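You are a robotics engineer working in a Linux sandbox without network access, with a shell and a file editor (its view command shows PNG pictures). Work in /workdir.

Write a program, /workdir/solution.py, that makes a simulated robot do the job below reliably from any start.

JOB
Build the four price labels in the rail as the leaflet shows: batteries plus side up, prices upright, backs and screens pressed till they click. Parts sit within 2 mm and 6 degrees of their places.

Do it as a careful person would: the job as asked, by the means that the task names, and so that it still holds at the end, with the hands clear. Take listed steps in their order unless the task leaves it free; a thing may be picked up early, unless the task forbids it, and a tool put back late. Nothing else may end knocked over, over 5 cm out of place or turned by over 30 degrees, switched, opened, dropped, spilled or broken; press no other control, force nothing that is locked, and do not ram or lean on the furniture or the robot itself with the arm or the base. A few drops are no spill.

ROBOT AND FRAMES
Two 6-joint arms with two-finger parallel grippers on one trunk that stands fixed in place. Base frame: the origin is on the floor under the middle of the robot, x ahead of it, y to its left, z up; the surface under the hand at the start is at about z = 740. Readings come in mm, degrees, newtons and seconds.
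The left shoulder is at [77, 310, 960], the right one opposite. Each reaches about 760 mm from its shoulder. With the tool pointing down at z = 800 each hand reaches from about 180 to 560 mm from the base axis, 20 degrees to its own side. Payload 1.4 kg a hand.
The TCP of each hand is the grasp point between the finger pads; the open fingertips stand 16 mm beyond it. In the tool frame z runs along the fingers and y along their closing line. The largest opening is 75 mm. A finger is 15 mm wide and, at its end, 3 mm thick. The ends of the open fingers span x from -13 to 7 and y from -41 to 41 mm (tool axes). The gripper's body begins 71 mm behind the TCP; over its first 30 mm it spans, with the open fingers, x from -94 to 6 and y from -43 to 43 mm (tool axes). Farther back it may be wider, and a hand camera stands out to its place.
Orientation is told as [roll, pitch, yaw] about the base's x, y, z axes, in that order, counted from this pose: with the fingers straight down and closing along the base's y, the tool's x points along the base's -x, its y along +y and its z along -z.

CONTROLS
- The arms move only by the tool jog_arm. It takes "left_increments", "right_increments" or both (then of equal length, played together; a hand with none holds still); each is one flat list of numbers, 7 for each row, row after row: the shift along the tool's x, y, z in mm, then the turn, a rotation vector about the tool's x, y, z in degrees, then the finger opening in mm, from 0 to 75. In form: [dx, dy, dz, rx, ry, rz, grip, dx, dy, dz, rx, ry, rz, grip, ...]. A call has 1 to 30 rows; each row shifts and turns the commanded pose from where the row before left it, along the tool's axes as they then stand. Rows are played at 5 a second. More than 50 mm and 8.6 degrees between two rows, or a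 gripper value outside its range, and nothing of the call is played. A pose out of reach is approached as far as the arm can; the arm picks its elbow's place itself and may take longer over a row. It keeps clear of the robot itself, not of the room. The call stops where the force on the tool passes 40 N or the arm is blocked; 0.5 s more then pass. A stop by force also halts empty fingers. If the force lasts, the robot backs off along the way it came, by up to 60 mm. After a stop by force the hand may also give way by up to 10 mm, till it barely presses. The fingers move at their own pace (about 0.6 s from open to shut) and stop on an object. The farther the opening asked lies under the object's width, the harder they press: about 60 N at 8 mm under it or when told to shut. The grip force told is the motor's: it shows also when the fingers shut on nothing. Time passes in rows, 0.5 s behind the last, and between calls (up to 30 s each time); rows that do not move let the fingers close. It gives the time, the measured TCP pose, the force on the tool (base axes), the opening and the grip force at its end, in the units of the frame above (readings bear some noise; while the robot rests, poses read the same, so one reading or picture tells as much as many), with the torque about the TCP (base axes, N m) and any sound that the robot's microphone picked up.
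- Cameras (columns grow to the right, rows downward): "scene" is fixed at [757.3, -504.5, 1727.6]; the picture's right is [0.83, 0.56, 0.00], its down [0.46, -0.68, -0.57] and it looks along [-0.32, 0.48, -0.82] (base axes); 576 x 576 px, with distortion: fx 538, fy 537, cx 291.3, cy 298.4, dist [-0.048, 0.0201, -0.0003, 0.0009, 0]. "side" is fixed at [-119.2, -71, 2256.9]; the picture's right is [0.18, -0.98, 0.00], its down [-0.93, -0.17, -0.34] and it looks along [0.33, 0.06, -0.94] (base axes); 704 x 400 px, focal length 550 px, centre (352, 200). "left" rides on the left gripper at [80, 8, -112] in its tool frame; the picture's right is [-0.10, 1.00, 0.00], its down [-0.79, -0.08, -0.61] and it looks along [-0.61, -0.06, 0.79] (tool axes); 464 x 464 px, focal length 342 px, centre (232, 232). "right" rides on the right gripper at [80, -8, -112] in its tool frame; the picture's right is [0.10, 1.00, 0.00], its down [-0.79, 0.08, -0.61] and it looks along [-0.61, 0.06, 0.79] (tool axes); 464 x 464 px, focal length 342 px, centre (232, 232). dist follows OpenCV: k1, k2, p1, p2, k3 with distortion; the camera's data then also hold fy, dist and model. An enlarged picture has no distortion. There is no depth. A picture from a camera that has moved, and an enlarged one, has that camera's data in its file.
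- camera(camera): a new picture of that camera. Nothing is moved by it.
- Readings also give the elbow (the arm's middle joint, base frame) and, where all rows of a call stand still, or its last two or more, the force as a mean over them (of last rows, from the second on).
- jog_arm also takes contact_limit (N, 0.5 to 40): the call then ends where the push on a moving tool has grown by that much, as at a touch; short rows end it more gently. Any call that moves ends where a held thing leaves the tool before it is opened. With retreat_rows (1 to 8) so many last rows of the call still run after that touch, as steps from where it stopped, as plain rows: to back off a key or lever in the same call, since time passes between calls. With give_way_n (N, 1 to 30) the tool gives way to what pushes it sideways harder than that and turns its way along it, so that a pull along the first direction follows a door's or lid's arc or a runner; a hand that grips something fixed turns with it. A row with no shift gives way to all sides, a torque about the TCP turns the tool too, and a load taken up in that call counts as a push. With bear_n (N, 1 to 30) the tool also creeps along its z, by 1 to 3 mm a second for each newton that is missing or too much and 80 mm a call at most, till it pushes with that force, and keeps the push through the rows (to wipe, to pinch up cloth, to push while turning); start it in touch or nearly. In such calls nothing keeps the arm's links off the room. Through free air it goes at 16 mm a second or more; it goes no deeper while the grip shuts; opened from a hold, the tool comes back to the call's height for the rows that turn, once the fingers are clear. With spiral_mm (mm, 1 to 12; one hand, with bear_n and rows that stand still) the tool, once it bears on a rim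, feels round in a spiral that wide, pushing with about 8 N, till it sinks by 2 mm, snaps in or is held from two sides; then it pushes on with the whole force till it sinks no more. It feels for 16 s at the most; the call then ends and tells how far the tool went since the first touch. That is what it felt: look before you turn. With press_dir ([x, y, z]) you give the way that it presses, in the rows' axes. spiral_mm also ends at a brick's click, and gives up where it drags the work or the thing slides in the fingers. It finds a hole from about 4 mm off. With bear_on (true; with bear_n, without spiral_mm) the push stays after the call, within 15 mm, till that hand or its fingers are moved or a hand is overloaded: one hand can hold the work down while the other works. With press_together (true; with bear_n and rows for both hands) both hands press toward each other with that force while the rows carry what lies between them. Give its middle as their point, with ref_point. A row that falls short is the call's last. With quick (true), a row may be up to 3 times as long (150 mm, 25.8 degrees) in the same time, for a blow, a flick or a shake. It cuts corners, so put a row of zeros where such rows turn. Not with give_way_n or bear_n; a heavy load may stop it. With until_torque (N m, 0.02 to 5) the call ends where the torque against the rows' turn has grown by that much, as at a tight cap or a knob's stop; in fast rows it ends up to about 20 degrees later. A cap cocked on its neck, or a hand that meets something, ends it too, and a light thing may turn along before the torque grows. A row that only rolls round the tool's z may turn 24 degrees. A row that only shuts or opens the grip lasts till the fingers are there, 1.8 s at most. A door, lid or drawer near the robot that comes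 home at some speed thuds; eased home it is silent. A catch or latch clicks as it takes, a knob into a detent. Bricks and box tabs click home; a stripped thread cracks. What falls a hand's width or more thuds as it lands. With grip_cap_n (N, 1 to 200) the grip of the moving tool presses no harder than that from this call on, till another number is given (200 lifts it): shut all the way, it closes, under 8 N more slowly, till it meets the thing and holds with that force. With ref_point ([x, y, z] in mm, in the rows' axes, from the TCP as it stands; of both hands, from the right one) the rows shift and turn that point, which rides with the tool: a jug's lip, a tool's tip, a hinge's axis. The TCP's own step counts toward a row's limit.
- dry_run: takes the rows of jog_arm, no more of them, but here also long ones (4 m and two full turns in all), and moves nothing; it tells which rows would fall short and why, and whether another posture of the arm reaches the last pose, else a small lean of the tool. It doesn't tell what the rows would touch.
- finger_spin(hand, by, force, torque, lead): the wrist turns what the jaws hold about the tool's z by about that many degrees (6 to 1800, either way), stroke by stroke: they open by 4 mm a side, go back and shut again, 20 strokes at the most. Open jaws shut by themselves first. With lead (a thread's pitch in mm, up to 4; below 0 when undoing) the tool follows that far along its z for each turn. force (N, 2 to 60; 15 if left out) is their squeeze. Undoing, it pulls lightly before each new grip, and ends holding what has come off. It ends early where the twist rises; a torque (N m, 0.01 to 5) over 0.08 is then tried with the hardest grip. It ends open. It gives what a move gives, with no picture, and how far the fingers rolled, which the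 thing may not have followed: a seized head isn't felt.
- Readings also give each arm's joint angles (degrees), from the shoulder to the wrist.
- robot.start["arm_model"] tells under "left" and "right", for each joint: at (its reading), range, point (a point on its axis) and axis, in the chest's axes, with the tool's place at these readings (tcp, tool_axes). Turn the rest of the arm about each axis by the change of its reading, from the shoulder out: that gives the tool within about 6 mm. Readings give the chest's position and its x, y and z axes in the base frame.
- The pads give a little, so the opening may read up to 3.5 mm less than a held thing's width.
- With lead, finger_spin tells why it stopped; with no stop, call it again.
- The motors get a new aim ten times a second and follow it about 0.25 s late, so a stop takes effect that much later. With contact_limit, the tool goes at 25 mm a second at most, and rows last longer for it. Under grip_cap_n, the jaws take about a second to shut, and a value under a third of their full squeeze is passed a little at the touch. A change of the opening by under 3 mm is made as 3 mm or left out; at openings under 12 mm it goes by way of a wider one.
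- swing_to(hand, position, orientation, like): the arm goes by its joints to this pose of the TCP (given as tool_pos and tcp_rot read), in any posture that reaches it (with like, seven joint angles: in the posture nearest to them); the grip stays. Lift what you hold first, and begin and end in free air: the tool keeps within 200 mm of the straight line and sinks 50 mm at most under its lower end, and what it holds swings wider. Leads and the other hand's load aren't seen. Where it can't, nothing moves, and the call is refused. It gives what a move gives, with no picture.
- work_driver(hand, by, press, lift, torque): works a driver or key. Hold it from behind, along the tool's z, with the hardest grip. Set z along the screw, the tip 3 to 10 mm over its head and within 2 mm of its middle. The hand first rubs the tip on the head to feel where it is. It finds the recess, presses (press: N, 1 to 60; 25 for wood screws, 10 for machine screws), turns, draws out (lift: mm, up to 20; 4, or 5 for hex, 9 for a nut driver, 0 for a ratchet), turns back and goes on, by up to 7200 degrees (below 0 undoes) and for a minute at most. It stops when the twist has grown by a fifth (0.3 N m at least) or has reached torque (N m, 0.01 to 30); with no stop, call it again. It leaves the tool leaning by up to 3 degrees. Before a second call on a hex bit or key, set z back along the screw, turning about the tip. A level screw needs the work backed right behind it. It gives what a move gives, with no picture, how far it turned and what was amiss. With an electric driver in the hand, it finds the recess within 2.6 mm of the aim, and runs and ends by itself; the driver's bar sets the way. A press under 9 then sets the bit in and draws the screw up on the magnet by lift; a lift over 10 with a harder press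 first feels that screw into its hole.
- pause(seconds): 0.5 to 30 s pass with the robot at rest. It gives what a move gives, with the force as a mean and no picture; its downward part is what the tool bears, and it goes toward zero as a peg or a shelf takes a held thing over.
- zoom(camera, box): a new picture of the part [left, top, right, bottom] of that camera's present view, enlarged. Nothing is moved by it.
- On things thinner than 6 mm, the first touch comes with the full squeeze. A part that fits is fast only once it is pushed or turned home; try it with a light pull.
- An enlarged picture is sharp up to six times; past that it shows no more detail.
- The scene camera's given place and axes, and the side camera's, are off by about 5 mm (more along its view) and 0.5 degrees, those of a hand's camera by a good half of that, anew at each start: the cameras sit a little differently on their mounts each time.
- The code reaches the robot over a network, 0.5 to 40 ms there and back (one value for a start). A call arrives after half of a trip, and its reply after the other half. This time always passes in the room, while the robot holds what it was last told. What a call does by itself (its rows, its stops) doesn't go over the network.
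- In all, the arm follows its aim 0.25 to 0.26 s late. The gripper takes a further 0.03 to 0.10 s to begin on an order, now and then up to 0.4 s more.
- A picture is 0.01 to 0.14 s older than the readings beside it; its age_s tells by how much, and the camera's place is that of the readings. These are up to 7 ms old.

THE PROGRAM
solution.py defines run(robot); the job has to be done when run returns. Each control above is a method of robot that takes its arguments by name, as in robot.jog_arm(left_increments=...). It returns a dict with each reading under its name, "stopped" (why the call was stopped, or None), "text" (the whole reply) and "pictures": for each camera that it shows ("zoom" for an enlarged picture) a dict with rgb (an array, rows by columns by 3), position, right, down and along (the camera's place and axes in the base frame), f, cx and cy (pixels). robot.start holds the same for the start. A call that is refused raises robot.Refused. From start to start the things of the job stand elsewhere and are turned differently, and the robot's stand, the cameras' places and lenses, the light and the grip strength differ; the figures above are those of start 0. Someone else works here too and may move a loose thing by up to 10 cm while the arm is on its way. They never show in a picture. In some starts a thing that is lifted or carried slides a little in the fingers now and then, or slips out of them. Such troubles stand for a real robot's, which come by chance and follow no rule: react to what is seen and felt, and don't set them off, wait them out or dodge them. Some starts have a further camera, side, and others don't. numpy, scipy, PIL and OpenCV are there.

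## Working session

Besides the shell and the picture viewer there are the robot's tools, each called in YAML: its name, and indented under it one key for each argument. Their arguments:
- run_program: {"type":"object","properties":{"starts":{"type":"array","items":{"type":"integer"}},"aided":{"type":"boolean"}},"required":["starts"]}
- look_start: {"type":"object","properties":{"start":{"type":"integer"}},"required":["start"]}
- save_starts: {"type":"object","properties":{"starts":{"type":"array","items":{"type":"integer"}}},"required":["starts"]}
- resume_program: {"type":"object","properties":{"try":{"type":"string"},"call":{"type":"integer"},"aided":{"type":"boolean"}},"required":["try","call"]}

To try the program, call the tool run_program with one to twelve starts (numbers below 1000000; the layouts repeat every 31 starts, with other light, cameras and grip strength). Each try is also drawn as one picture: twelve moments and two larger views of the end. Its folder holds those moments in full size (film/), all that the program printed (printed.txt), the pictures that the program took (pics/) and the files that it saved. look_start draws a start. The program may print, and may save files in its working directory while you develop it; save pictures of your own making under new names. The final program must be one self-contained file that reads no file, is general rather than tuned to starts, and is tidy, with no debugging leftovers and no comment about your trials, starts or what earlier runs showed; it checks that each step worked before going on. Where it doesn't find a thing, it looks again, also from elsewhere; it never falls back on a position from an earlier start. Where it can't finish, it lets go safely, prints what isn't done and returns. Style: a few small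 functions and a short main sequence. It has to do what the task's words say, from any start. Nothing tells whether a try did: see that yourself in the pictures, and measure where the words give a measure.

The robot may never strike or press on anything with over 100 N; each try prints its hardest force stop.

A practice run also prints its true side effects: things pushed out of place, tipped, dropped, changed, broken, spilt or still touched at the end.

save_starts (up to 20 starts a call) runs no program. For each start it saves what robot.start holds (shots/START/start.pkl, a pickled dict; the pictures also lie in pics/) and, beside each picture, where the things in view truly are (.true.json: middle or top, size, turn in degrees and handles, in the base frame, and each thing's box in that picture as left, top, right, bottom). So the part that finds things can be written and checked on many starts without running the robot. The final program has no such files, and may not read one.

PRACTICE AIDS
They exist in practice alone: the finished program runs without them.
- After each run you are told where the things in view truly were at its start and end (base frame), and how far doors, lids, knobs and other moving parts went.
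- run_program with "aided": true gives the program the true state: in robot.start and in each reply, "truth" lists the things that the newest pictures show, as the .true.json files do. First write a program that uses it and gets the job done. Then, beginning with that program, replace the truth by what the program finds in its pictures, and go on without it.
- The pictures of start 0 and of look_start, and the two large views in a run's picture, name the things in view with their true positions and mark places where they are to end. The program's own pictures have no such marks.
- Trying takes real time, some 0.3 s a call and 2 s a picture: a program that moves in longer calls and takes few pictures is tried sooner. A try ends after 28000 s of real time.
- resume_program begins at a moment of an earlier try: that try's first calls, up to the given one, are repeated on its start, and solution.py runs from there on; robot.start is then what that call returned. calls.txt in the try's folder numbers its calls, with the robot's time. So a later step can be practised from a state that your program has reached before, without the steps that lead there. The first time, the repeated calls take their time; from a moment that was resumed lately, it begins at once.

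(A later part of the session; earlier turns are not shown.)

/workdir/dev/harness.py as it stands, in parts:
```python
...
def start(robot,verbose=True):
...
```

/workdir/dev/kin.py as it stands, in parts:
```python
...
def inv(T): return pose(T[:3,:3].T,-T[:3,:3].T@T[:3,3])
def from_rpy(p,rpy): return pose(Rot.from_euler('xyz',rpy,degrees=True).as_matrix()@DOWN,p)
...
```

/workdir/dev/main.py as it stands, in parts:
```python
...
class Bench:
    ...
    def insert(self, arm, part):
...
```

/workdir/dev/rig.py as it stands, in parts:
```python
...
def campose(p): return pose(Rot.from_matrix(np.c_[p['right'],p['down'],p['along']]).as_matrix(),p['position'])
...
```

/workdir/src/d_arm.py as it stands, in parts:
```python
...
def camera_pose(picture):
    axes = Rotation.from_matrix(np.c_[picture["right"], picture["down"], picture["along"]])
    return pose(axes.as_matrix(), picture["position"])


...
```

```bash
cd /workdir; cat runs/012_start2/printed.txt | cut -c1-170 | head -70
```

```text
[2 1] calib 0.6345383164093256
[4 3] calib 0.7572600336387835
[4 3] == green label's back left [ 2.  0. 24.  0. -0.  0.]
[6 8]   sight green label's back 0.78 [ 6.    1.16  1.74 -1.   -1.82 -1.32] zero [0.   0.14 0.54 1.09 1.05 0.01]
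[7 11]   approach miss [ 0.53  1.5   0.05 -0.27  0.04  0.12] sag [ 0.    0.06 -0.14 -0.17  0.1  -0.12]
[8 13]   approach miss [-0.15 -1.25  0.82  0.12 -0.26 -0.06] sag [ 0.14 -0.04 -0.13  0.16  0.26  0.09]
[9 15]   approach miss [ 0.07 -0.53 -0.14 -0.07  0.14  0.22] sag [ 0.17 -0.23  0.22 -0.14  0.17 -0.11]
[10 17] opening 42.9
[13 27]   held 0.76 [ 1.09  0.14 24.18  0.06  0.23  0.11] over seat [ 1.43 -1.28 25.07 -0.5  -0.28 -0.13]
[13 27]   sight rail 0.70 [  4.88 -11.72  -1.88   0.1   -0.95  -1.85] zero [ 0.   -0.45  0.55  1.98  0.18 -0.01]
[14 30]   approach miss [ 0.11 -2.5   1.98  0.33 -0.19 -0.26] sag [ 0.12 -0.28 -0.21  0.07 -0.09  0.1 ]
[15 33]   approach miss [ 0.49  0.41 -0.24 -0.16  0.1   0.05] sag [ 0.1  -0.2  -0.3   0.21  0.04  0.02]
[16 33]   held 0.75 [ 1.02  0.04 24.23  0.1   0.12  0.  ] over seat [-1.13  1.76 10.12  0.15 -0.04  0.05]
[16 33]   sight rail 0.74 [ 1.04  0.07  0.39 -0.17 -0.12  0.07] zero [ 0.   -0.41  0.52  1.86  0.   -0.  ]
[17 36]   approach miss [ 0.78 -0.31 -0.28  0.1  -0.08 -0.19] sag [-0.06 -0.15 -0.29  0.07 -0.06  0.05]
[18 36]   held 0.74 [ 0.95  0.04 24.31  0.09  0.06 -0.02] over seat [-1.3   1.38 10.26 -0.08 -0.13  0.19]
[18 36]   sight rail 0.73 [ 0.19 -0.04 -0.04 -0.05 -0.06 -0.01] zero [ 0.   -0.43  0.5   1.85 -0.07 -0.  ]
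[19 39]   approach miss [-0.47  0.31 -0.59 -0.07  0.12  0.08] sag [ 0.06 -0.12 -0.19 -0.01  0.07  0.09]
[20 39]   held 0.75 [ 1.21  0.09 24.03  0.09  0.25 -0.06] over seat [-0.33  1.72 10.69  0.02  0.3  -0.04]
[20 39]   sight rail 0.74 [ 0.01  0.23 -0.1   0.07  0.05  0.01] zero [ 0.   -0.44  0.52  1.91 -0.01 -0.  ]
[21 42]   approach miss [-0.75 -0.66  0.31  0.31  0.17  0.05] sag [ 0.23 -0.35  0.07 -0.39  0.15  0.22]
[22 42]   held 0.74 [ 1.28  0.12 23.95  0.11  0.3  -0.05] over seat [-0.03  1.05  9.48 -0.35  0.17 -0.06]
[22 42]   sight rail 0.73 [-0.16 -0.13  0.07 -0.03 -0.01  0.02] zero [ 0.   -0.43  0.51  1.88 -0.03 -0.  ]
[23 46]   approach miss [ 0.48 -0.14 -0.3  -0.29 -0.29 -0.04] sag [ 0.07  0.02 -0.41  0.08 -0.05  0.1 ]
Traceback (most recent call last):
  File "solution.py", line 13, in run
    b.align(a,p);b.insert(a,p);say('inspect',*b.inspect(a,p),'true',true_miss(b,p));b.done.append(p)
    ~~~~~~~^^^^^
  File "/workdir/dev/main.py", line 639, in align
    raise Mishap(f"the {part} can't be lined up with its seat")
main.Mishap: the green label's back can't be lined up with its seat
[23 46] pictures 8 real 39 s
```

```bash
cd /workdir; cat > tmp/t2.py <<'E'
import sys,time,pickle;sys.path.insert(0,'/workdir/dev')
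from rig import *
st=pickle.load(open('shots/2/start.pkl','rb'))
for h in ('left','right'):
    M=inv(from_rpy(st[h+'_tool_pos'],st[h+'_tcp_rot']))@campose(st['pictures'][h]);print('start',h,M[:3,3],Rot.from_matrix(M[:3,:3]).as_euler('xyz',degrees=True),st['pictures'][h]['position'],st['pictures'][h]['along'])
L=pickle.load(open('runs/009_start2/log.pkl','rb'))
for e in L[:60]:
    if e['kind']=='pic' and e['cam']=='left':
        M=inv(e['T'])@campose(e['pic']);print(e['tag'],M[:3,3],Rot.from_matrix(M[:3,:3]).as_euler('xyz',degrees=True),e['pic'].get('age_s'))
E
python tmp/t2.py | head -24; cat runs/012_start2/calls.txt | cut -c1-150 | tail -12
```

```text
start left [  78.83    7.37 -110.6 ] [-37.73  -0.02  95.56] [ 183.7  466.6 1114.9] [ 0.61 -0.05 -0.79]
start right [  81.24   -7.57 -111.05] [-37.75  -0.    84.42] [ 234.3 -114.4 1069.2] [ 0.61  0.07 -0.79]
home [  78.9     7.05 -110.73] [-37.7    0.02  95.61] 0.123
fing [  79.      7.15 -110.73] [-37.71   0.01  95.62] 0.107
fing [  78.9     7.15 -110.83] [-37.7    0.01  95.62] 0.091
fing [  79.      7.15 -110.69] [-37.75   0.    95.6 ] 0.118
label rail [  79.68    9.19 -110.46] [-37.72   0.    95.63] 0.096
label rail [  79.68    9.19 -110.46] [-37.72   0.    95.63] 0.096
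label rail [  79.67    9.29 -110.37] [-37.72  -0.02  95.54] 0.099
label rail [  79.67    9.29 -110.37] [-37.72  -0.02  95.54] 0.099
label rail [  79.75    9.18 -110.3 ] [-37.73  -0.07  95.59] 0.109
label rail [  79.75    9.18 -110.3 ] [-37.73  -0.06  95.58] 0.119
coin battery1 [  79.33    8.76 -110.09] [-37.73  -0.03  95.58] 0.094
coin battery1 [  79.33    8.76 -110.09] [-37.73  -0.03  95.58] 0.104
coin battery2 [  79.2     8.83 -110.04] [-37.73   0.    95.56] 0.096
coin battery2 [  79.2     8.83 -110.04] [-37.73   0.    95.56] 0.106
green label back [  80.91    6.88 -110.47] [-37.77   0.01  95.59] 0.114
green label back [  81.      6.92 -110.48] [-37.77   0.01  95.59] 0.09
green label back [  79.14    8.7  -110.44] [-37.71   0.01  95.53] 0.121
green label back [  79.1     8.8  -110.44] [-37.71   0.02  95.53] 0.098
white label back [  79.34    8.62 -110.61] [-37.71   0.03  95.61] 0.117
white label back [  79.34    8.62 -110.61] [-37.71   0.04  95.61] 0.103
white label back [  80.66    6.95 -110.3 ] [-37.8    0.04  95.53] 0.101
white label back [  80.66    6.95 -110.3 ] [-37.8    0.04  95.53] 0.121
12 26.9 s jog_arm
13 26.9 s zoom
14 30.5 s jog_arm
15 32.8 s jog_arm
16 32.8 s zoom
17 36.0 s jog_arm
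18 36.0 s zoom
19 39.1 s jog_arm
20 39.1 s zoom
21 42.3 s jog_arm
22 42.3 s zoom
23 45.6 s jog_arm
```

```bash
cd /workdir && ls . src dev tmp && cat build.sh && cat solution.py && cat src/a_geometry.py src/b_shapes.py
```

```text
.:
build.sh
dev
pics
runs
shots
solution.py
src
start0
tmp

dev:
__pycache__
ba.py
geo.py
harness.py
kin.py
main.py
rig.py
vis.py
viz.py

src:
a_geometry.py
b_shapes.py
c_vision.py
d_arm.py
f_job.py

tmp:
an1.py
an2.py
an3.py
fit1.py
fit2.py
fit3.py
fit4.py
fit5.py
lay.png
lay.py
lay2.py
ls9.py
m.png
m2.png
m9.py
mont.py
railba.pkl
railfits.pkl
reach.py
rect.py
rel.py
sc0.png
sc12.png
sc18.png
sc6.png
t1.py
t2.py
#!/bin/bash
# joins the sections into dev/main.py
cd /workdir; cat src/*.py > dev/main.py
import sys; sys.path.insert(0,'/workdir/dev')
from harness import *
import harness as H
def run(robot):
    robot=start(robot);b=Bench(robot);from_truth(b,robot.start['truth'])
    try:
        for a in b.arms: a.swing(b.home(a));say('calib',a.calibrate())
        for p in b.parts[:4]:
            try: a,g,_=b.plan(p)
            except Mishap as e: say(e);continue
            say('==',p,a.hand,untwist(g@DOWN))
            b.pick(a,p,g);say('opening',a.opening)
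            b.align(a,p);b.insert(a,p);say('inspect',*b.inspect(a,p),'true',true_miss(b,p));b.done.append(p)
    except Exception: traceback.print_exc(file=sys.stdout)
    finally: finish()
"""Build the four price labels in the rail: first the backs, then the batteries, then the screens."""
from itertools import product

import cv2
import numpy as np
from scipy.spatial import ConvexHull
from scipy.spatial.transform import Rotation


class Mishap(Exception):
    """A step did not come out as it should."""


# ---------------------------------------------------------------- poses (4 x 4 matrices, mm)

def pose(axes=np.eye(3), place=(0, 0, 0)):
    T = np.eye(4)
    T[:3, :3], T[:3, 3] = axes, place
    return T


def shift(x=0, y=0, z=0):
    return pose(place=(x, y, z))


def turn(axis, degrees):
    i, j = {"x": (1, 2), "y": (2, 0), "z": (0, 1)}[axis]
    T, angle = np.eye(4), np.radians(degrees)
    T[i, i] = T[j, j] = np.cos(angle)
    T[j, i], T[i, j] = np.sin(angle), -np.sin(angle)
    return T


def inv(T):
    return pose(T[:3, :3].T, -T[:3, :3].T @ T[:3, 3])


def apply(T, points):
    return points @ T[:3, :3].T + T[:3, 3]


def twist(v):
    """The pose of a shift and a rotation vector in degrees."""
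    return pose(Rotation.from_rotvec(v[3:], degrees=True).as_matrix(), v[:3])


def untwist(T):
    return np.r_[T[:3, 3], Rotation.from_matrix(T[:3, :3]).as_rotvec(degrees=True)]


def heading(v):
    return np.degrees(np.arctan2(v[1], v[0]))


def unit(v):
    return v / np.linalg.norm(v, axis=-1, keepdims=True)


def grid(*axes):
    return np.array(list(product(*axes)), float)


def span(size):
    return -size / 2, size / 2


def box(length, width, low, high):
    return grid(span(length), span(width), (low, high))


def cylinder(radius, low, high, x=0):
    return np.array([(x + radius * np.cos(a), radius * np.sin(a), z)
                     for a in np.radians(range(0, 360, 12)) for z in (low, high)])


# ---------------------------------------------------------------- models of the things

class Shape:
    """Convex solids, each given as (corners, edge radius), with sample points along their edges."""

    def __init__(self, solids, step=1.5):
        self.corners = np.vstack([corners for corners, _ in solids])
        self.planes, rows = [], []
        for index, (corners, radius) in enumerate(solids):
            hull = ConvexHull(corners)
            normals = hull.equations[:, :3]
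            self.planes.append(np.unique(hull.equations.round(6), axis=0))
            for (face, corner), other in np.ndenumerate(hull.neighbors):
                one, two = normals[face], normals[other]
                if other > face and one @ two < 0.94:
                    a, b = corners[np.delete(hull.simplices[face], corner)]
                    count = max(1, int(np.linalg.norm(b - a) / step))
                    core = a - radius * (one + two) / (1 + one @ two)
                    rows += [np.r_[core + (b - a) * (k + 0.5) / count, unit(b - a), one, two, radius, index]
                             for k in range(count)]
        self.points, self.tangents, self.one, self.two, self.radius, self.solid = np.hsplit(
            np.array(rows), (3, 6, 9, 12, 13))

    def distance(self, points):
        return min((points @ p[:, :3].T + p[:, 3]).max(1).min() for p in self.planes)

    def hides(self, points, eye, margin, owner=-1):
        """Which of the points lie behind a solid, grown by the margin, other than their own."""
        hidden = np.zeros(len(points), bool)
        for index, planes in enumerate(self.planes):
            rate = (eye - points) @ planes[:, :3].T + 1e-9
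            cross = (margin - points @ planes[:, :3].T - planes[:, 3]) / rate
            enter, leave = np.where(rate < 0, cross, 0).max(1), np.where(rate > 0, cross, 1).min(1)
            hidden |= (enter.clip(0, None) < leave.clip(None, 1)) & (owner != index)
        return hidden

    def outline(self, eye):
        """Where the edges show from this eye, and which of them face it."""
        ray, middle = unit(eye - self.points), unit(self.one + self.two)
        one, two = (ray * self.one).sum(1), (ray * self.two).sum(1)
        rim = unit(np.cross(self.tangents, ray))
        rim *= np.sign((rim * middle).sum(1, keepdims=True))
        return self.points + self.radius * np.where((one * two < 0)[:, None], rim, middle), np.maximum(one, two) > 0.02


TABLE = 740
LABELS = {"green": (64, -150), "white": (88, -46), "red": (52, 52), "yellow": (76, 144)}  # length, place in the rail
POSTS = (-90, -30, 30, 90)  # along the battery board
POST_TOP = 17


def rail_shape():
    solids = [(box(400, 80, 0, 10), 2), (box(391.5, 58.2, 8, 16), 1.3)]
    wall = [(0.45, 16), (0.45, 20), (2.45, 22), (3.9, 22), (3.9, 16)]
    for (length, at), side in product(LABELS.values(), (1, -1)):
        solids.append((np.array([(at + x, side * (22 + d), z) for x in span(length + 8) for d, z in wall]), 0))
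        solids.append((np.array([(at + side * (length / 2 + d), y, z) for y in span(45) for d, z in wall]), 0))
    return Shape(solids, 2)


def back_shape(length):
    rib = apply(shift(length / 2 - 5), np.r_[box(4, 38, 15, 19), box(4, 34, 19, 21)])
    clip = np.array([(x, y, z) for y in span(7.8) for x, z in ((12.55, 18), (14, 20), (15.5, 20), (15.5, 18))])
    return Shape([(box(length, 44, 0.3, 15), 1.5)] + [(apply(turn("z", a), rib), 0) for a in (0, 180)]
                 + [(apply(turn("z", a), clip), 0) for a in (-36, 0, 36, 144, 180, 216)])


def screen_shape(length):
    return Shape([(box(length, 44, 0, 12), 0.8)], 1)


def battery_shape():
    return Shape([(cylinder(12.25, 0, 5), 0.3)])


def board_shape():
    return Shape([(box(250, 36, 0, 7), 0.7)] + [(cylinder(8.4, 7, POST_TOP, x), 0) for x in POSTS], 2)


def leaflet_shape():
    return Shape([(np.r_[box(420, 193, 0, 1), grid(span(420), [96], [265])], 0)], 5)


def fingers(gap, sections):
    """The corners of both fingers from sections of (z, least x, thickness)."""
    one = np.vstack([grid((x, 6.4), (gap / 2, gap / 2 + thickness), [z]) for z, x, thickness in sections])
    return [(one, 0), (one * (1, -1, 1), 0)]


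FINGER = [(15.6, -4.7, 2.8), (-2, -20.2, 5.9), (-50, -55, 34)]


def hand_shape(gap):
    body = grid((-94, 6), (-75, 75), (-100, -66))
    return Shape(fingers(gap, FINGER[:2]) + fingers(gap, FINGER[1:]) + [(body, 0)], 12)


class Thing:
    """Something on the table; its pose is that of the middle of its underside."""

    def __init__(self, kind, shape, colour=None, place=None):
        self.kind, self.shape, self.colour, self.pose = kind, shape, colour, place

    def __str__(self):
        return f"{self.colour} label's {self.kind}" if self.colour else self.kind
```

```bash
cd /workdir && cat src/c_vision.py
```

```text
# ---------------------------------------------------------------- fitting models to pictures

def sample(image, pixels):
    pixels = pixels.astype(np.float32)
    return cv2.remap(image, pixels[..., 0], pixels[..., 1], cv2.INTER_LINEAR, borderMode=cv2.BORDER_REPLICATE)


class View:
    """A picture with its camera's pose and what stands in its way, as (shape, pose, margin)."""

    def __init__(self, picture, camera, blockers):
        self.rgb, self.focal, self.camera, self.blockers = picture["rgb"], picture["f"], camera, blockers
        self.centre = np.array([picture["cx"], picture["cy"]]) - 0.5
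        self.soft = cv2.GaussianBlur(np.sqrt(self.rgb.astype(np.float32) / 255), (0, 0), 0.8)

    def pixels(self, points):
        seen = apply(inv(self.camera), points)
        return seen[..., :2] / np.maximum(seen[..., 2:], 1) * self.focal + self.centre

    def scale(self, point):
        return self.focal / np.linalg.norm(point - self.camera[:3, 3])

    def shows(self, points, but=None):
        pixels = self.pixels(points)
        shown = ((pixels > 2) & (pixels < np.array(self.rgb.shape[1::-1]) - 3)).all(-1)
        for shape, place, margin in self.blockers:
            if shape is not but:
                local = inv(place)
                shown[shown] = ~shape.hides(apply(local, points[shown]), apply(local, self.camera[:3, 3]), margin)
        return shown

    def edges(self, shape, place):
        """The visible edge points of a shape and their directions, in its own frame."""
        eye = apply(inv(place), self.camera[:3, 3])
        points, shown = shape.outline(eye)
        shown[shown] = self.shows(apply(place, points[shown]), shape)
        shown[shown] = ~shape.hides(points[shown], eye, -0.15, shape.solid[shown, 0])
        return points[shown], shape.tangents[shown]

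    def project(self, place, points, tangents):
        pixels = self.pixels(apply(place, points))
        return pixels, unit(self.pixels(apply(place, points + 0.1 * tangents)) - pixels + 1e-9)

    def nearest_edges(self, pixels, along, reach):
        """Across each pixel: the direction searched, the way to the nearest edge and that edge's weight."""
        across = along @ [[0, 1], [-1, 0]]
        steps = np.arange(-int(2 * reach) - 3, int(2 * reach) + 4)
        profile = sum(sample(self.soft, (pixels + k * along)[:, None] + steps[:, None] * across[:, None])
                      for k in (-3, -1.5, 0, 1.5, 3)) / 5
        slope = np.linalg.norm(profile[:, 2:] - profile[:, :-2], axis=2)
        a, b, c, steps = slope[:, :-2], slope[:, 1:-1], slope[:, 2:], steps[2:-2]
        merit = (b >= a) * (b > c) * b / (b + 0.04) * np.exp(-0.5 * (steps / reach) ** 2)
        best = np.arange(len(pixels)), merit.argmax(1)
        a, b, c, found = a[best], b[best], c[best], merit[best] > 0
        offset = steps[best[1]] + found * 0.5 * (a - c) / np.minimum(a - 2 * b + c, -1e-6)
        return across, offset, found * b ** 2 / (b ** 2 + 0.03 ** 2)


def refine(view, shape, guess, doubt, reaches=(3, 2, 1.4, 1, 0.7, 0.5, 0.5)):
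    """Pull a shape's edges onto the picture's; gives its pose and the share of the edges that match."""
    prior, change, place, pivot = np.diag(1 / np.square(doubt)), np.zeros(6), guess, None
    for number, reach in enumerate(reaches):
        if number % 2 == 0:
            points, tangents = view.edges(shape, place)
        if len(points) < 12:
            return guess, 0
        pivot = shift(*points.mean(0)) if pivot is None else pivot
        reach = max(1.3, reach * view.scale((guess @ pivot)[:3, 3]))
        pixels, along = view.project(place, points, tangents)
        across, offset, weight = view.nearest_edges(pixels, along, reach)
        nudged = [apply(guess @ pivot @ twist(change + e) @ inv(pivot), points) for e in np.eye(6) * 1e-3]
        slopes = ((view.pixels(np.array(nudged)) - pixels) * across).sum(2) / 1e-3
        step = np.zeros(6)
        for _ in range(4):
            trust = weight / (1 + ((offset - step @ slopes) / (0.6 * reach)) ** 2) ** 2 / (1.5 * reach) ** 2
            step = np.linalg.solve(slopes * trust @ slopes.T + prior, slopes @ (trust * offset) - prior @ change)
        change += step
        place = guess @ pivot @ twist(change) @ inv(pivot)
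    return place, np.mean(weight * np.exp(-0.5 * ((offset - step @ slopes) / (0.6 * reach)) ** 2))


def search(view, shape, guess, reach, turns, step, keep=5):
    """The likeliest poses of a shape when it is slid in its own plane and turned by each of the turns."""
    points, tangents = view.edges(shape, guess)
    if len(points) < 12:
        return []
    chosen = np.unique(np.linspace(0, len(points) - 1, 250).astype(int))
    points, tangents, pivot = points[chosen], tangents[chosen], shift(*points.mean(0))
    gx, gy = cv2.Sobel(view.soft, -1, 1, 0) / 4, cv2.Sobel(view.soft, -1, 0, 1) / 4
    grain = np.stack([(gy * gy - gx * gx).sum(2), -2 * (gx * gy).sum(2)], -1)
    grain /= (gx * gx + gy * gy).sum(2, keepdims=True) + 0.04 ** 2
    grain = cv2.GaussianBlur(grain, (0, 0), max(0.7, 0.6 * step * view.scale((guess @ pivot)[:3, 3])))
    steps = np.arange(-reach, reach + step / 2, step)
    slides, found = grid(steps, steps, [0]), []
    for turned in turns:
        place = guess @ pivot @ turned @ inv(pivot)
        dx, dy = view.project(place, points, tangents)[1].T
        pixels = view.pixels(apply(place, points) + (slides @ place[:3, :3].T)[:, None])
        score = (sample(grain, pixels) * np.c_[dx * dx - dy * dy, 2 * dx * dy]).sum((1, 2)).reshape(len(steps), -1)
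        peaks = np.flatnonzero(score == cv2.dilate(score, np.ones((3, 3))))
        found += [(score.flat[k], place @ shift(*slides[k])) for k in peaks]
    return [place for _, place in sorted(found, key=lambda item: -item[0])[:keep]]


def yaws(most, step=2.5):
    return [turn("z", a) for a in np.arange(-most, most + step / 2, step)]


LOOSE = (8, 8, 8, 4, 4, 4)  # doubts about a pose: mm along and degrees about its axes


def fit(view, shape, guess, reach=0, turns=(np.eye(4),), doubt=LOOSE, step=1.2):
    starts = search(view, shape, guess, reach, turns, step) if reach else [guess]
    return max((refine(view, shape, start, doubt) for start in starts), key=lambda r: r[1], default=(guess, 0))
```

```bash
cd /workdir && cat src/d_arm.py
```

```text
# ---------------------------------------------------------------- the arms

DOWN = turn("y", 180)  # the tool pointing down
SHOULDERS = {"left": (60, 300, 960), "right": (60, -300, 960)}
# The joints: base, shoulder, elbow, wrist pitch, wrist roll and spin, each with its place and axis.
LINKS = [((0, 0, 0), "z"), ((20, 0, 0), "y"), ((0, 0, 264), "y"), ((-60, 0, 245), "y"), ((0, 0, 74), "x"), ((0, 0, 0), "z")]
FLANGE = shift(44, 0, 166.3)
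LIMITS = np.array([(-120, -80, 30, -82, -82, -110), (120, 110, 165, 82, 82, 110)])
STIFFNESS = np.array([80, 80, 80, 10, 10, 10]) * 1000  # N mm per radian
FRICTION = np.array([0.33, 1.3, 0.7, 0.6, 0.5, 0.62])  # degrees by which a turning joint trails its aim
SIDESTEP = np.array([0.6, 0, 0.7, -0.7, -1.3, 1.3])  # keeps every joint turning during an approach


def frames(hand, joints):
    chain = [shift(*SHOULDERS[hand])]
    for (place, axis), angle in zip(LINKS, joints):
        chain.append(chain[-1] @ shift(*place) @ turn(axis, angle))
    return chain[1:] + [chain[-1] @ FLANGE]


def forward(hand, joints):
    return frames(hand, joints)[-1]


def inverse(hand, tool):
    wrist = (tool @ inv(FLANGE))[:3, 3] - SHOULDERS[hand]
    base = heading(wrist)
    pitch, roll, spin = Rotation.from_matrix((turn("z", -base) @ tool)[:3, :3]).as_euler("YXZ", degrees=True)
    out, up = np.hypot(*wrist[:2]) - 20 - 74 * np.sin(np.radians(pitch)), wrist[2] - 74 * np.cos(np.radians(pitch))
    upper, fore = 264, np.hypot(60, 245)
    bend = np.arccos(np.clip((out ** 2 + up ** 2 - upper ** 2 - fore ** 2) / (2 * upper * fore), -1, 1))
    shoulder = heading((up, out)) - heading((upper + fore * np.cos(bend), fore * np.sin(bend)))
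    elbow = np.degrees(bend) + heading((245, 60))
    return np.array([base, shoulder, elbow, pitch % 360 - shoulder - elbow, roll, spin])


def jacobian(hand, joints, point):
    """The motion of a point on the tool (mm and radians) for a radian of each joint."""
    axes = [(T[:3, "xyz".index(axis)], T[:3, 3]) for T, (_, axis) in zip(frames(hand, joints), LINKS)]
    return np.array([np.r_[np.cross(axis, point - origin), axis] for axis, origin in axes]).T


def leeway(hand, tool):
    """By how many degrees the joints stay within their limits at this pose."""
    joints = inverse(hand, tool)
    return min((joints - LIMITS[0]).min(), (LIMITS[1] - joints).min())


def camera_pose(picture):
    axes = Rotation.from_matrix(np.c_[picture["right"], picture["down"], picture["along"]])
    return pose(axes.as_matrix(), picture["position"])


class Arm:
    """One arm, driven in joint angles so that the joints' friction and give can be made up for."""

    def __init__(self, robot, hand):
        self.robot, self.hand, self.gap, self.held = robot, hand, 75, None
        self.zero = np.zeros(6)  # what the joints' readings lack
        self.trail = np.zeros(6)  # how far the aim leads the joints
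        self.sag = np.zeros(6)  # the part of that lead which is not friction
        self.note(robot.start)
        self.aim, self.goal = self.read, self.joints
        self.told_mount = self.mount = inv(self.read) @ camera_pose(robot.start["pictures"][hand])

    @property
    def joints(self):
        return inverse(self.hand, self.read) + self.zero

    @property
    def pose(self):
        return forward(self.hand, self.joints)

    def note(self, reply):
        self.reply, self.opening = reply, reply[self.hand + "_finger_gap"]
        axes = Rotation.from_euler("xyz", reply[self.hand + "_tcp_rot"], degrees=True).as_matrix()
        self.read = pose(axes, reply[self.hand + "_tool_pos"]) @ DOWN

    def swing(self, tool):
        """Let the robot find its own way to a pose, after which the aim is known."""
        joints = inverse(self.hand, tool) - self.zero
        aim, sign = forward(self.hand, joints), np.sign(SHOULDERS[self.hand][1])
        like = [-sign * joints[0], joints[1], 0, joints[2], joints[3], 90 - sign * joints[4], -sign * joints[5]]
        angles = Rotation.from_matrix((aim @ DOWN)[:3, :3]).as_euler("xyz", degrees=True)
        self.note(self.robot.swing_to(hand=self.hand, position=aim[:3, 3].tolist(), orientation=angles.tolist(),
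                                      like=[float(a) for a in like]))
        self.aim, self.goal = aim, joints + self.zero

    def play(self, aims):
        """Send the joints' aims as rows; gives the robot's reply in words."""
        rows, text = [], ""
        for joints in aims:
            target = forward(self.hand, joints - self.zero)
            way = untwist(inv(self.aim) @ target)
            count = int(max(np.linalg.norm(way[:3]) / 48, np.linalg.norm(way[3:]) / 8.3)) + 1
            for left in range(count, 0, -1):
                step = untwist(inv(self.aim) @ target) / left
                self.aim = self.aim @ twist(step)
                rows += [*step.tolist(), float(self.gap)]
        for first in range(0, len(rows), 210):
            self.note(self.robot.jog_arm(**{self.hand + "_increments": rows[first:first + 210]}))
            text += self.reply["text"]
            if self.reply["stopped"]:
                self.aim, self.goal = self.read, self.joints
                raise Mishap(f"the {self.hand} arm was stopped: {self.reply['stopped']}")
        return text

    def lead(self, path):
        """The aims that make the joints follow a path against their friction."""
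        aims = []
        for joints in path:
            way, self.goal = joints - self.goal, joints
            self.trail = np.where(np.abs(way) > 0.05, np.sign(way) * FRICTION + self.sag, self.trail)
            aims.append(joints + self.trail)
        return aims

    def line(self, start, end, step):
        """Joint angles along the TCP's straight way between two poses, eased in and out."""
        first, last = inverse(self.hand, start), inverse(self.hand, end)
        way = untwist(inv(start) @ end)
        count = int(max(np.linalg.norm(way[:3]) / step, np.abs(last - first).max() / 7)) + 2
        shares = np.cumsum([1] + [2] * (count - 2) + [1]) / (2 * count - 2)
        return [inverse(self.hand, pose(forward(self.hand, first + share * (last - first))[:3, :3],
                                        start[:3, 3] + share * (end - start)[:3, 3])) for share in shares]

    def move(self, tool, step=20):
        self.play(self.lead(self.line(forward(self.hand, self.goal), tool, step)))

    def approach(self, tool, rise=14):
        """Come down onto a pose, always the same way, so that what is missed once is made up for next time."""
        end = inverse(self.hand, tool)
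        start = inverse(self.hand, shift(z=rise) @ tool)
        start += SIDESTEP * (-1 if start[2] < end[2] else 1) ** np.array([0, 0, 1, 1, 0, 0])
        self.goal = self.joints
        way_up = self.line(self.pose, forward(self.hand, start), 20)
        self.play(self.lead(way_up + [start + share * (end - start) for share in (0, 0.35, 0.65, 0.85, 1, 1)]))
        miss = (end - self.joints).clip(-FRICTION, FRICTION)
        self.sag, self.trail = (self.sag + miss).clip(-FRICTION, FRICTION), self.trail + miss

    def push(self, stages):
        """Go on through stages of (pose, downward force in N); gives the robot's reply in words."""
        aims = []
        for tool, force in stages:
            self.goal = inverse(self.hand, tool)
            give = np.degrees(-force * jacobian(self.hand, self.goal, tool[:3, 3])[2] / STIFFNESS)
            aims.append(self.goal + self.trail + give)
        return self.play(aims)

    def grip(self, gap):
        self.gap = gap
        self.play([inverse(self.hand, self.aim) + self.zero] * 3)

    def level(self, place, height):
        """Correct the joints' zero so that a thing seen at this pose lies level at this height."""
        before, slopes = self.pose, jacobian(self.hand, self.joints, place[:3, 3])[2:5]
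        miss = [height - place[2, 3], place[1, 2], -place[0, 2]]
        change = np.degrees(slopes.T @ np.linalg.solve(slopes @ slopes.T + np.diag([400, 0.02, 0.02]), miss))
        self.zero, self.goal = self.zero + change, self.goal + change
        return self.pose @ inv(before)

    def look(self, things=(), window=None):
        """A view through the hand's camera, or through a window of its picture."""
        reply = self.robot.zoom(camera=self.hand, box=window) if window else self.robot.camera(camera=self.hand)
        picture, = reply["pictures"].values()
        self.read = camera_pose(picture) @ inv(self.told_mount)
        blockers = [(thing.shape, thing.pose, 0.5) for thing in things if thing.pose is not None]
        return View(picture, self.pose @ self.mount, blockers + [(hand_shape(self.opening), self.pose, 1.5)])

    def calibrate(self):
        """Find where the camera truly sits from the fingertips in its picture."""
        view = self.look(window=[110, 100, 354, 344])
        tips = Shape(fingers(self.opening, FINGER[:2]), 0.5)
        view.blockers = [(Shape(fingers(self.opening, [(-1.5, -20, 6), (-3, -20, 6)]), 50), self.pose, 1)]
        place, match = max((fit(view, tips, self.pose @ shift(z=z), 12, doubt=(8, 8, 8, 0.4, 0.2, 0.4), step=0.8)
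                            for z in (-6, 0, 6)), key=lambda result: result[1])
        if match > 0.33:
            self.mount = inv(place) @ view.camera
        return match
```

```bash
cd /workdir && cat src/f_job.py dev/harness.py
```

```text
# ---------------------------------------------------------------- the job

SEAT = {"back": 16, "battery": 31, "screen": 31}  # height of a part's underside in the finished label
RIM = {"back": 6, "battery": 5, "screen": 6}  # height of the guides round its seat
TIPS = {"back": 8, "battery": -0.5, "screen": 4}  # height of the fingertips over its underside in a grasp
WIDTH = {"back": 44, "battery": 24.5, "screen": 44}
ALIKE = {"back": (0, 180), "battery": range(0, 360, 15), "screen": (0,)}  # turns that leave a part the same
TILTS = (0, 10, 20, 30, 40, -10, -20)
WINDOW = [82, 20, 382, 320]  # the part of a hand's picture round the fingertips
HOVER = 40
CAMERA_AND_WRIST = np.r_[grid((55, 105), (-35, 0, 35), (-135, -90)), grid((-80, -10), (-36, 36), (-130, -180, -240))]


def grasp(kind, side, tilt):
    """The tool's pose in the frame of a part that it holds across its width."""
    tool = turn("z", side) @ turn("y", -tilt) @ DOWN @ shift(-2, 0, -12)
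    return shift(z=TIPS[kind] - apply(tool, grid((-5, 7), [0], [16]))[:, 2].min()) @ tool


def hull(gap):
    return np.r_[hand_shape(gap).points, CAMERA_AND_WRIST]


class Bench:
    """The table with all that is known to be on it, and the steps of the work."""

    def __init__(self, robot):
        self.arms = [Arm(robot, hand) for hand in SHOULDERS]
        self.rail, self.board = Thing("rail", rail_shape()), Thing("battery board", board_shape())
        self.leaflet = Thing("leaflet", leaflet_shape())
        self.parts = ([Thing("back", back_shape(length), colour) for colour, (length, _) in LABELS.items()]
                      + [Thing("battery", battery_shape(), colour) for colour in LABELS]
                      + [Thing("screen", screen_shape(length), colour) for colour, (length, _) in LABELS.items()])
        self.things = [self.rail, self.board, self.leaflet] + self.parts
        self.done = []

    def seat(self, part):
        return self.rail.pose @ shift(LABELS[part.colour][1], 0, SEAT[part.kind])

    def room(self, points, but=None):
        """How far these points stay from the things on the table."""
        return min(thing.shape.distance(apply(inv(thing.pose), points))
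                   for thing in self.things if thing.pose is not None and thing is not but)

    # ---- moving about

    def home(self, arm):
        return shift(290, SHOULDERS[arm.hand][1], TABLE + 200) @ DOWN

    def travel(self, arm, goal, part=None):
        """Take the hand to a pose over the top of things, with the other arm out of its way."""
        for other in self.arms:
            if other is not arm and np.linalg.norm((other.pose - self.home(other))[:3, 3]) > 30:
                self.route(other, self.home(other))
        self.route(arm, goal, part)

    def route(self, arm, goal, part=None):
        points = hull(arm.opening) if part is None else np.r_[hull(arm.opening), apply(arm.held, part.shape.corners)]
        here = forward(arm.hand, arm.goal)
        start, end = (shift(z=max(0, TABLE + 58 - apply(T, points)[:, 2].min())) @ T for T in (here, goal))
        middle = shift(330, (start[1, 3] + end[1, 3]) / 2, TABLE + 130) @ DOWN
        for stops in ([start, end], [start, middle, end]):
            across = [joints for a, b in zip(stops, stops[1:]) for joints in arm.line(a, b, 35)]
            poses = [forward(arm.hand, joints) for joints in across]
            least = min(15, *(self.room(apply(T, points), part) - 3 for T in (start, end)))
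            if all(leeway(arm.hand, T) > -8 and self.room(apply(T, points), part) > least for T in poses):
                break
        up = arm.line(here, start, 20) if start[2, 3] > here[2, 3] + 2 else []
        down = arm.line(end, goal, 20) if end[2, 3] > goal[2, 3] + 2 else []
        arm.play(arm.lead(up + across + down + [inverse(arm.hand, goal)] * 2))

    def settle(self, arm, tool):
        for _ in range(3):
            arm.approach(tool)
            if np.linalg.norm((arm.pose - tool)[:3, 3]) < 1.2:
                return

    # ---- looking closely

    def sight(self, arm, view, thing, reach, height=TABLE):
        """Measure a thing that lies level near its known place, and level the arm's readings by it."""
        place, match = fit(view, thing.shape, thing.pose, reach, yaws(5 if reach > 8 else 0))
        if match < 0.4:
            raise Mishap(f"the {thing} is not where it was expected")
        correction = arm.level(place, height)
        view.camera, thing.pose = correction @ view.camera, correction @ place
        return correction

    def sight_held(self, arm, view, part):
        pitches = [turn("y", a) for a in (-8, -4, 0, 4, 8)]
        doubt = (4, 1, 3, 0.6, 4, 0.6)
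        place, match = max((fit(view, part.shape, arm.pose @ arm.held @ shift(z=z), 6, pitches, doubt, 0.8)
                            for z in (-3, 0, 3)), key=lambda result: result[1])
        if match < 0.4:
            raise Mishap(f"the {part} is not seen in the fingers")
        part.pose, arm.held = place, inv(arm.pose) @ place

    # ---- planning

    def grasps(self, part, place, turns, among=None):
        """The grasps that work on a part at this pose, as {(arm, side, tilt): (cost, turn of the part)}."""
        points, found = hull(WIDTH[part.kind] + 14), {}
        for key, turned in product(among or product(self.arms, (0, 180), TILTS), turns):
            arm, side, tilt = key
            tool = place @ turn("z", turned) @ grasp(part.kind, side, tilt)
            spare = min(leeway(arm.hand, tool), leeway(arm.hand, shift(z=HOVER + 10) @ tool))
            if spare > 0:
                hand = apply(tool, points)
                high = hand[hand[:, 2] > place[2, 3] + 16]
                room = min(self.room(high, part), self.room(hand, part) + 6 if turns != (0,) else 99)
                cost = (tilt / 15) ** 2 + max(0, 2 - spare / 6) + max(0, 12 - room) / 2
                if room > 2 and cost < found.get(key, (np.inf,))[0]:
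                    found[key] = cost, turned
        return found

    def plan(self, part):
        """How to take the part next: (arm, the tool's pose in the part's frame, where to put it down or None)."""
        picks = self.grasps(part, part.pose, ALIKE[part.kind])
        puts = self.grasps(part, self.seat(part), (0,))
        ways = [(picks[key][0] + 2 * puts[key][0], key, None) for key in picks if key in puts]
        if not ways:
            raise Mishap(f"no way to take the {part}")
        _, (arm, side, tilt), spot = min(ways, key=lambda way: way[0])
        part.pose = part.pose @ turn("z", picks[arm, side, tilt][1])
        return arm, grasp(part.kind, side, tilt), spot

    # ---- handling

    def pick(self, arm, part, grip):
        arm.gap = WIDTH[part.kind] + 14
        self.travel(arm, shift(z=HOVER) @ part.pose @ grip)
        view = arm.look(self.things, WINDOW)
        if part.kind == "battery":
            before = self.board.pose
            self.sight(arm, view, self.board, 20)
            part.pose, match = fit(view, part.shape, self.board.pose @ inv(before) @ part.pose, 6, doubt=(4, 4, 0.3, 0.1, 0.1, 0.01))
        else:
            self.sight(arm, view, part, 20)
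        self.settle(arm, part.pose @ grip)
        arm.grip(0)
        if abs(arm.opening - WIDTH[part.kind] + 1) > 3.5:
            raise Mishap(f"the fingers missed the {part}")
        held = inv(arm.pose) @ part.pose
        arm.held = shift(y=-held[1, 3]) @ pose(inv(grip)[:3, :3], held[:3, 3])

    def align(self, arm, part):
        """Hold the part just over its seat, going by sight."""
        self.travel(arm, shift(z=RIM[part.kind] + 20) @ self.seat(part) @ inv(arm.held), part)
        for attempt in range(5):
            view = arm.look([thing for thing in self.things if thing is not part], WINDOW)
            self.sight_held(arm, view, part)
            view.blockers.append((part.shape, part.pose, 1))
            part.pose = self.sight(arm, view, self.rail, 4 if attempt else 25) @ part.pose
            for done in self.done:
                done.pose = self.seat(done)
            goal = self.seat(part) @ shift(z=RIM[part.kind] + 4)
            miss = untwist(inv(goal) @ part.pose)
            if (np.abs(miss) < (1, 1, 2.5, 1.5, 1.5, 1.2)).all():
                return
            self.settle(arm, goal @ inv(arm.held))
        raise Mishap(f"the {part} can't be lined up with its seat")

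    def insert(self, arm, part):
        tool = self.seat(part) @ inv(arm.held)
        stages = [(shift(z=z) @ tool, 0) for z in np.arange(RIM[part.kind] + 2, -2, -2)]
        arm.push(stages + [(tool, 3), (tool, 5)])
        for force in (10, 16, 22, 28, 34) if part.kind != "battery" else ():
            if "click" in arm.push([(tool, force - 3), (tool, force), (tool, force)]):
                break
        arm.push([(tool, 8), (tool, 0)])
        arm.grip(WIDTH[part.kind] + 10)
        arm.held = None
        arm.move(shift(z=25) @ tool)

    def inspect(self, arm, part):
        """How far the part lies from its seat."""
        part.pose = self.seat(part)
        view = arm.look(self.things, WINDOW)
        self.sight(arm, view, self.rail, 4)
        part.pose, match = fit(view, part.shape, self.seat(part), 4)
        return untwist(inv(self.seat(part)) @ part.pose), match
"""development wrapper: logging and truth"""
import sys,time,pickle,traceback
import numpy as np
import main as M
from main import *
np.set_printoptions(precision=2,suppress=True,linewidth=200)
LOG=[];ROBOT=None;TRUTH={};T0=time.time()
class Spy:
    def __init__(s,r): s.r=r;s.start=r.start;s.Refused=r.Refused;s.t=0;s.n=0;s.pics=0;s.take(r.start)
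    def take(s,r):
        s.t=r.get('time',s.t)
        if r.get('truth'): s.truth=r['truth']
    def __getattr__(s,k):
        if k=='truth': return []
        f=getattr(s.r,k)
        def g(**kw):
            r=f(**kw);s.n+=1;s.take(r);s.pics+=k in('camera','zoom')
            if k not in('camera','zoom'):
                extra=[l for l in r['text'].split('\n') if l and not l.startswith(('time','left','right','chest'))]
                if extra or r['stopped']: say('  reply',r['stopped'],extra)
            return r
        return g
def say(*a): print('[%d %.0f]'%(ROBOT.n,ROBOT.t),*a)
def wrap(obj,name,after):
    f=getattr(obj,name)
    def g(*a,**k):
        r=f(*a,**k);after(r,*a,**k);return r
    setattr(obj,name,g)
def truth_pose(t): return shift(t['centre'][0],t['centre'][1],t['foot_top_z'][0])@turn('z',t['yaw'])
def name_of(p): return {'rail':'label rail','battery':'coin battery'}.get(p.kind,f'{p.colour} label {p.kind}' if p.colour else p.kind)
def from_truth(b,truth):
    cells=[t for t in truth if 'coin' in t['name']]
    D={t['name']:t for t in truth}
    for p in b.things:
        if p.kind=='battery': continue
        if name_of(p) in D: p.pose=truth_pose(D[name_of(p)])
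    cells.sort(key=lambda t:apply(inv(b.rail.pose),np.array(t['centre']))[0])
    for p,t in zip([p for p in b.parts if p.kind=='battery'],cells): p.pose=truth_pose(t)
def true_miss(b,p):
    D=[t for t in ROBOT.truth if t['name']==name_of(p)];r=[t for t in ROBOT.truth if t['name']=='label rail']
    if not D or not r: return None
    seat=truth_pose(r[0])@shift(LABELS[p.colour][1],0,SEAT[p.kind])
    t=min(D,key=lambda t:np.linalg.norm(t['centre']-seat[:3,3]))
    return apply(inv(seat),truth_pose(t)[:3,3]),t['yaw']-r[0]['yaw'],t['tilt']
def start(robot,verbose=True):
    global ROBOT
    ROBOT=Spy(robot);M.say=say
    def fitted(r,view,shape,guess,*a,**k):
        LOG.append(dict(n=ROBOT.n,view=view,cam=view.camera.copy(),blockers=list(view.blockers),shape=shape,guess=guess,args=a,kw=k,place=r[0],match=r[1]))
    wrap(M,'fit',fitted)
    if verbose:
        wrap(Arm,'approach',lambda r,a,tool,**k:say('  approach miss',untwist(inv(tool)@a.pose),'sag',a.sag))
        wrap(Arm,'push',lambda r,a,st:say('  push',st[-1][1],'off',untwist(inv(st[-1][0])@a.pose),'F',a.reply[a.hand+'_contact_force']))
        wrap(Bench,'sight',lambda r,b,a,v,t,*x:say('  sight',t,'%.2f'%LOG[-1]['match'],untwist(inv(LOG[-1]['guess'])@LOG[-1]['place']),'zero',a.zero))
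        wrap(Bench,'sight_held',lambda r,b,a,v,p:say('  held %.2f'%max(e['match'] for e in LOG[-3:]),untwist(a.held@DOWN),'over seat',untwist(inv(b.seat(p))@p.pose)))
    return ROBOT
def finish():
    for e in LOG: e['view'].soft=None
    pickle.dump(LOG,open('fits.pkl','wb'));say('pictures',ROBOT.pics,'real %.0f s'%(time.time()-T0))
```

```bash
cd /workdir && python - <<'E'
import re
s=open('src/d_arm.py').read()
s=s.replace("        self.read = camera_pose(picture) @ inv(self.told_mount)\n","")
s=s.replace("self.told_mount = self.mount =","self.mount =")
open('src/d_arm.py','w').write(s)
E
./build.sh; cat tmp/mont.py; cat dev/viz.py; ls runs
```

```text
import sys
from PIL import Image, ImageDraw
def mont(files,out,cols,scale=1.0):
    ims=[Image.open(f).convert('RGB') for f in files]
    if scale!=1: ims=[i.resize((int(i.width*scale),int(i.height*scale)),Image.LANCZOS) for i in ims]
    w=max(i.width for i in ims);h=max(i.height for i in ims)
    rows=(len(ims)+cols-1)//cols
    W=Image.new('RGB',(w*cols,h*rows))
    for j,im in enumerate(ims):
        W.paste(im,(w*(j%cols),h*(j//cols)))
        ImageDraw.Draw(W).text((w*(j%cols)+3,h*(j//cols)+3),files[j].split('/')[-1],fill=(255,255,0))
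    W.save(out)
if __name__=='__main__':
    mont(sys.argv[4:],sys.argv[1],int(sys.argv[2]),float(sys.argv[3]))
import numpy as np,cv2,json
from PIL import Image
from kin import *
def loadpic(f):
    p=json.load(open(f[:-4]+'.json'));p['rgb']=np.array(Image.open(f).convert('RGB'));return p
def campose(p): return pose(Rot.from_matrix(np.c_[p['right'],p['down'],p['along']]).as_matrix(),p['position'])
def proj(p,X):
    return np.stack([X[...,0]/X[...,2]*p['f']+p['cx'],X[...,1]/X[...,2]*p['f']+p['cy']],-1)
def rectify(p,T,xr,yr,z,s):
    x,y=np.meshgrid(np.arange(xr[0],xr[1],1/s),np.arange(yr[1],yr[0],-1/s))
    X=np.stack([x,y,x*0+z],-1)@T[:3,:3].T+T[:3,3]
    u=proj(p,X).astype(np.float32)-0.5
    return cv2.remap(p['rgb'],u[...,0],u[...,1],cv2.INTER_CUBIC)
003_start0
004_start0
005_start0
006_start0
007_start0
008_start0
009_start0
009_start10
009_start13
009_start2
009_start20
009_start7
010_start2
011_start2
012_start2
```

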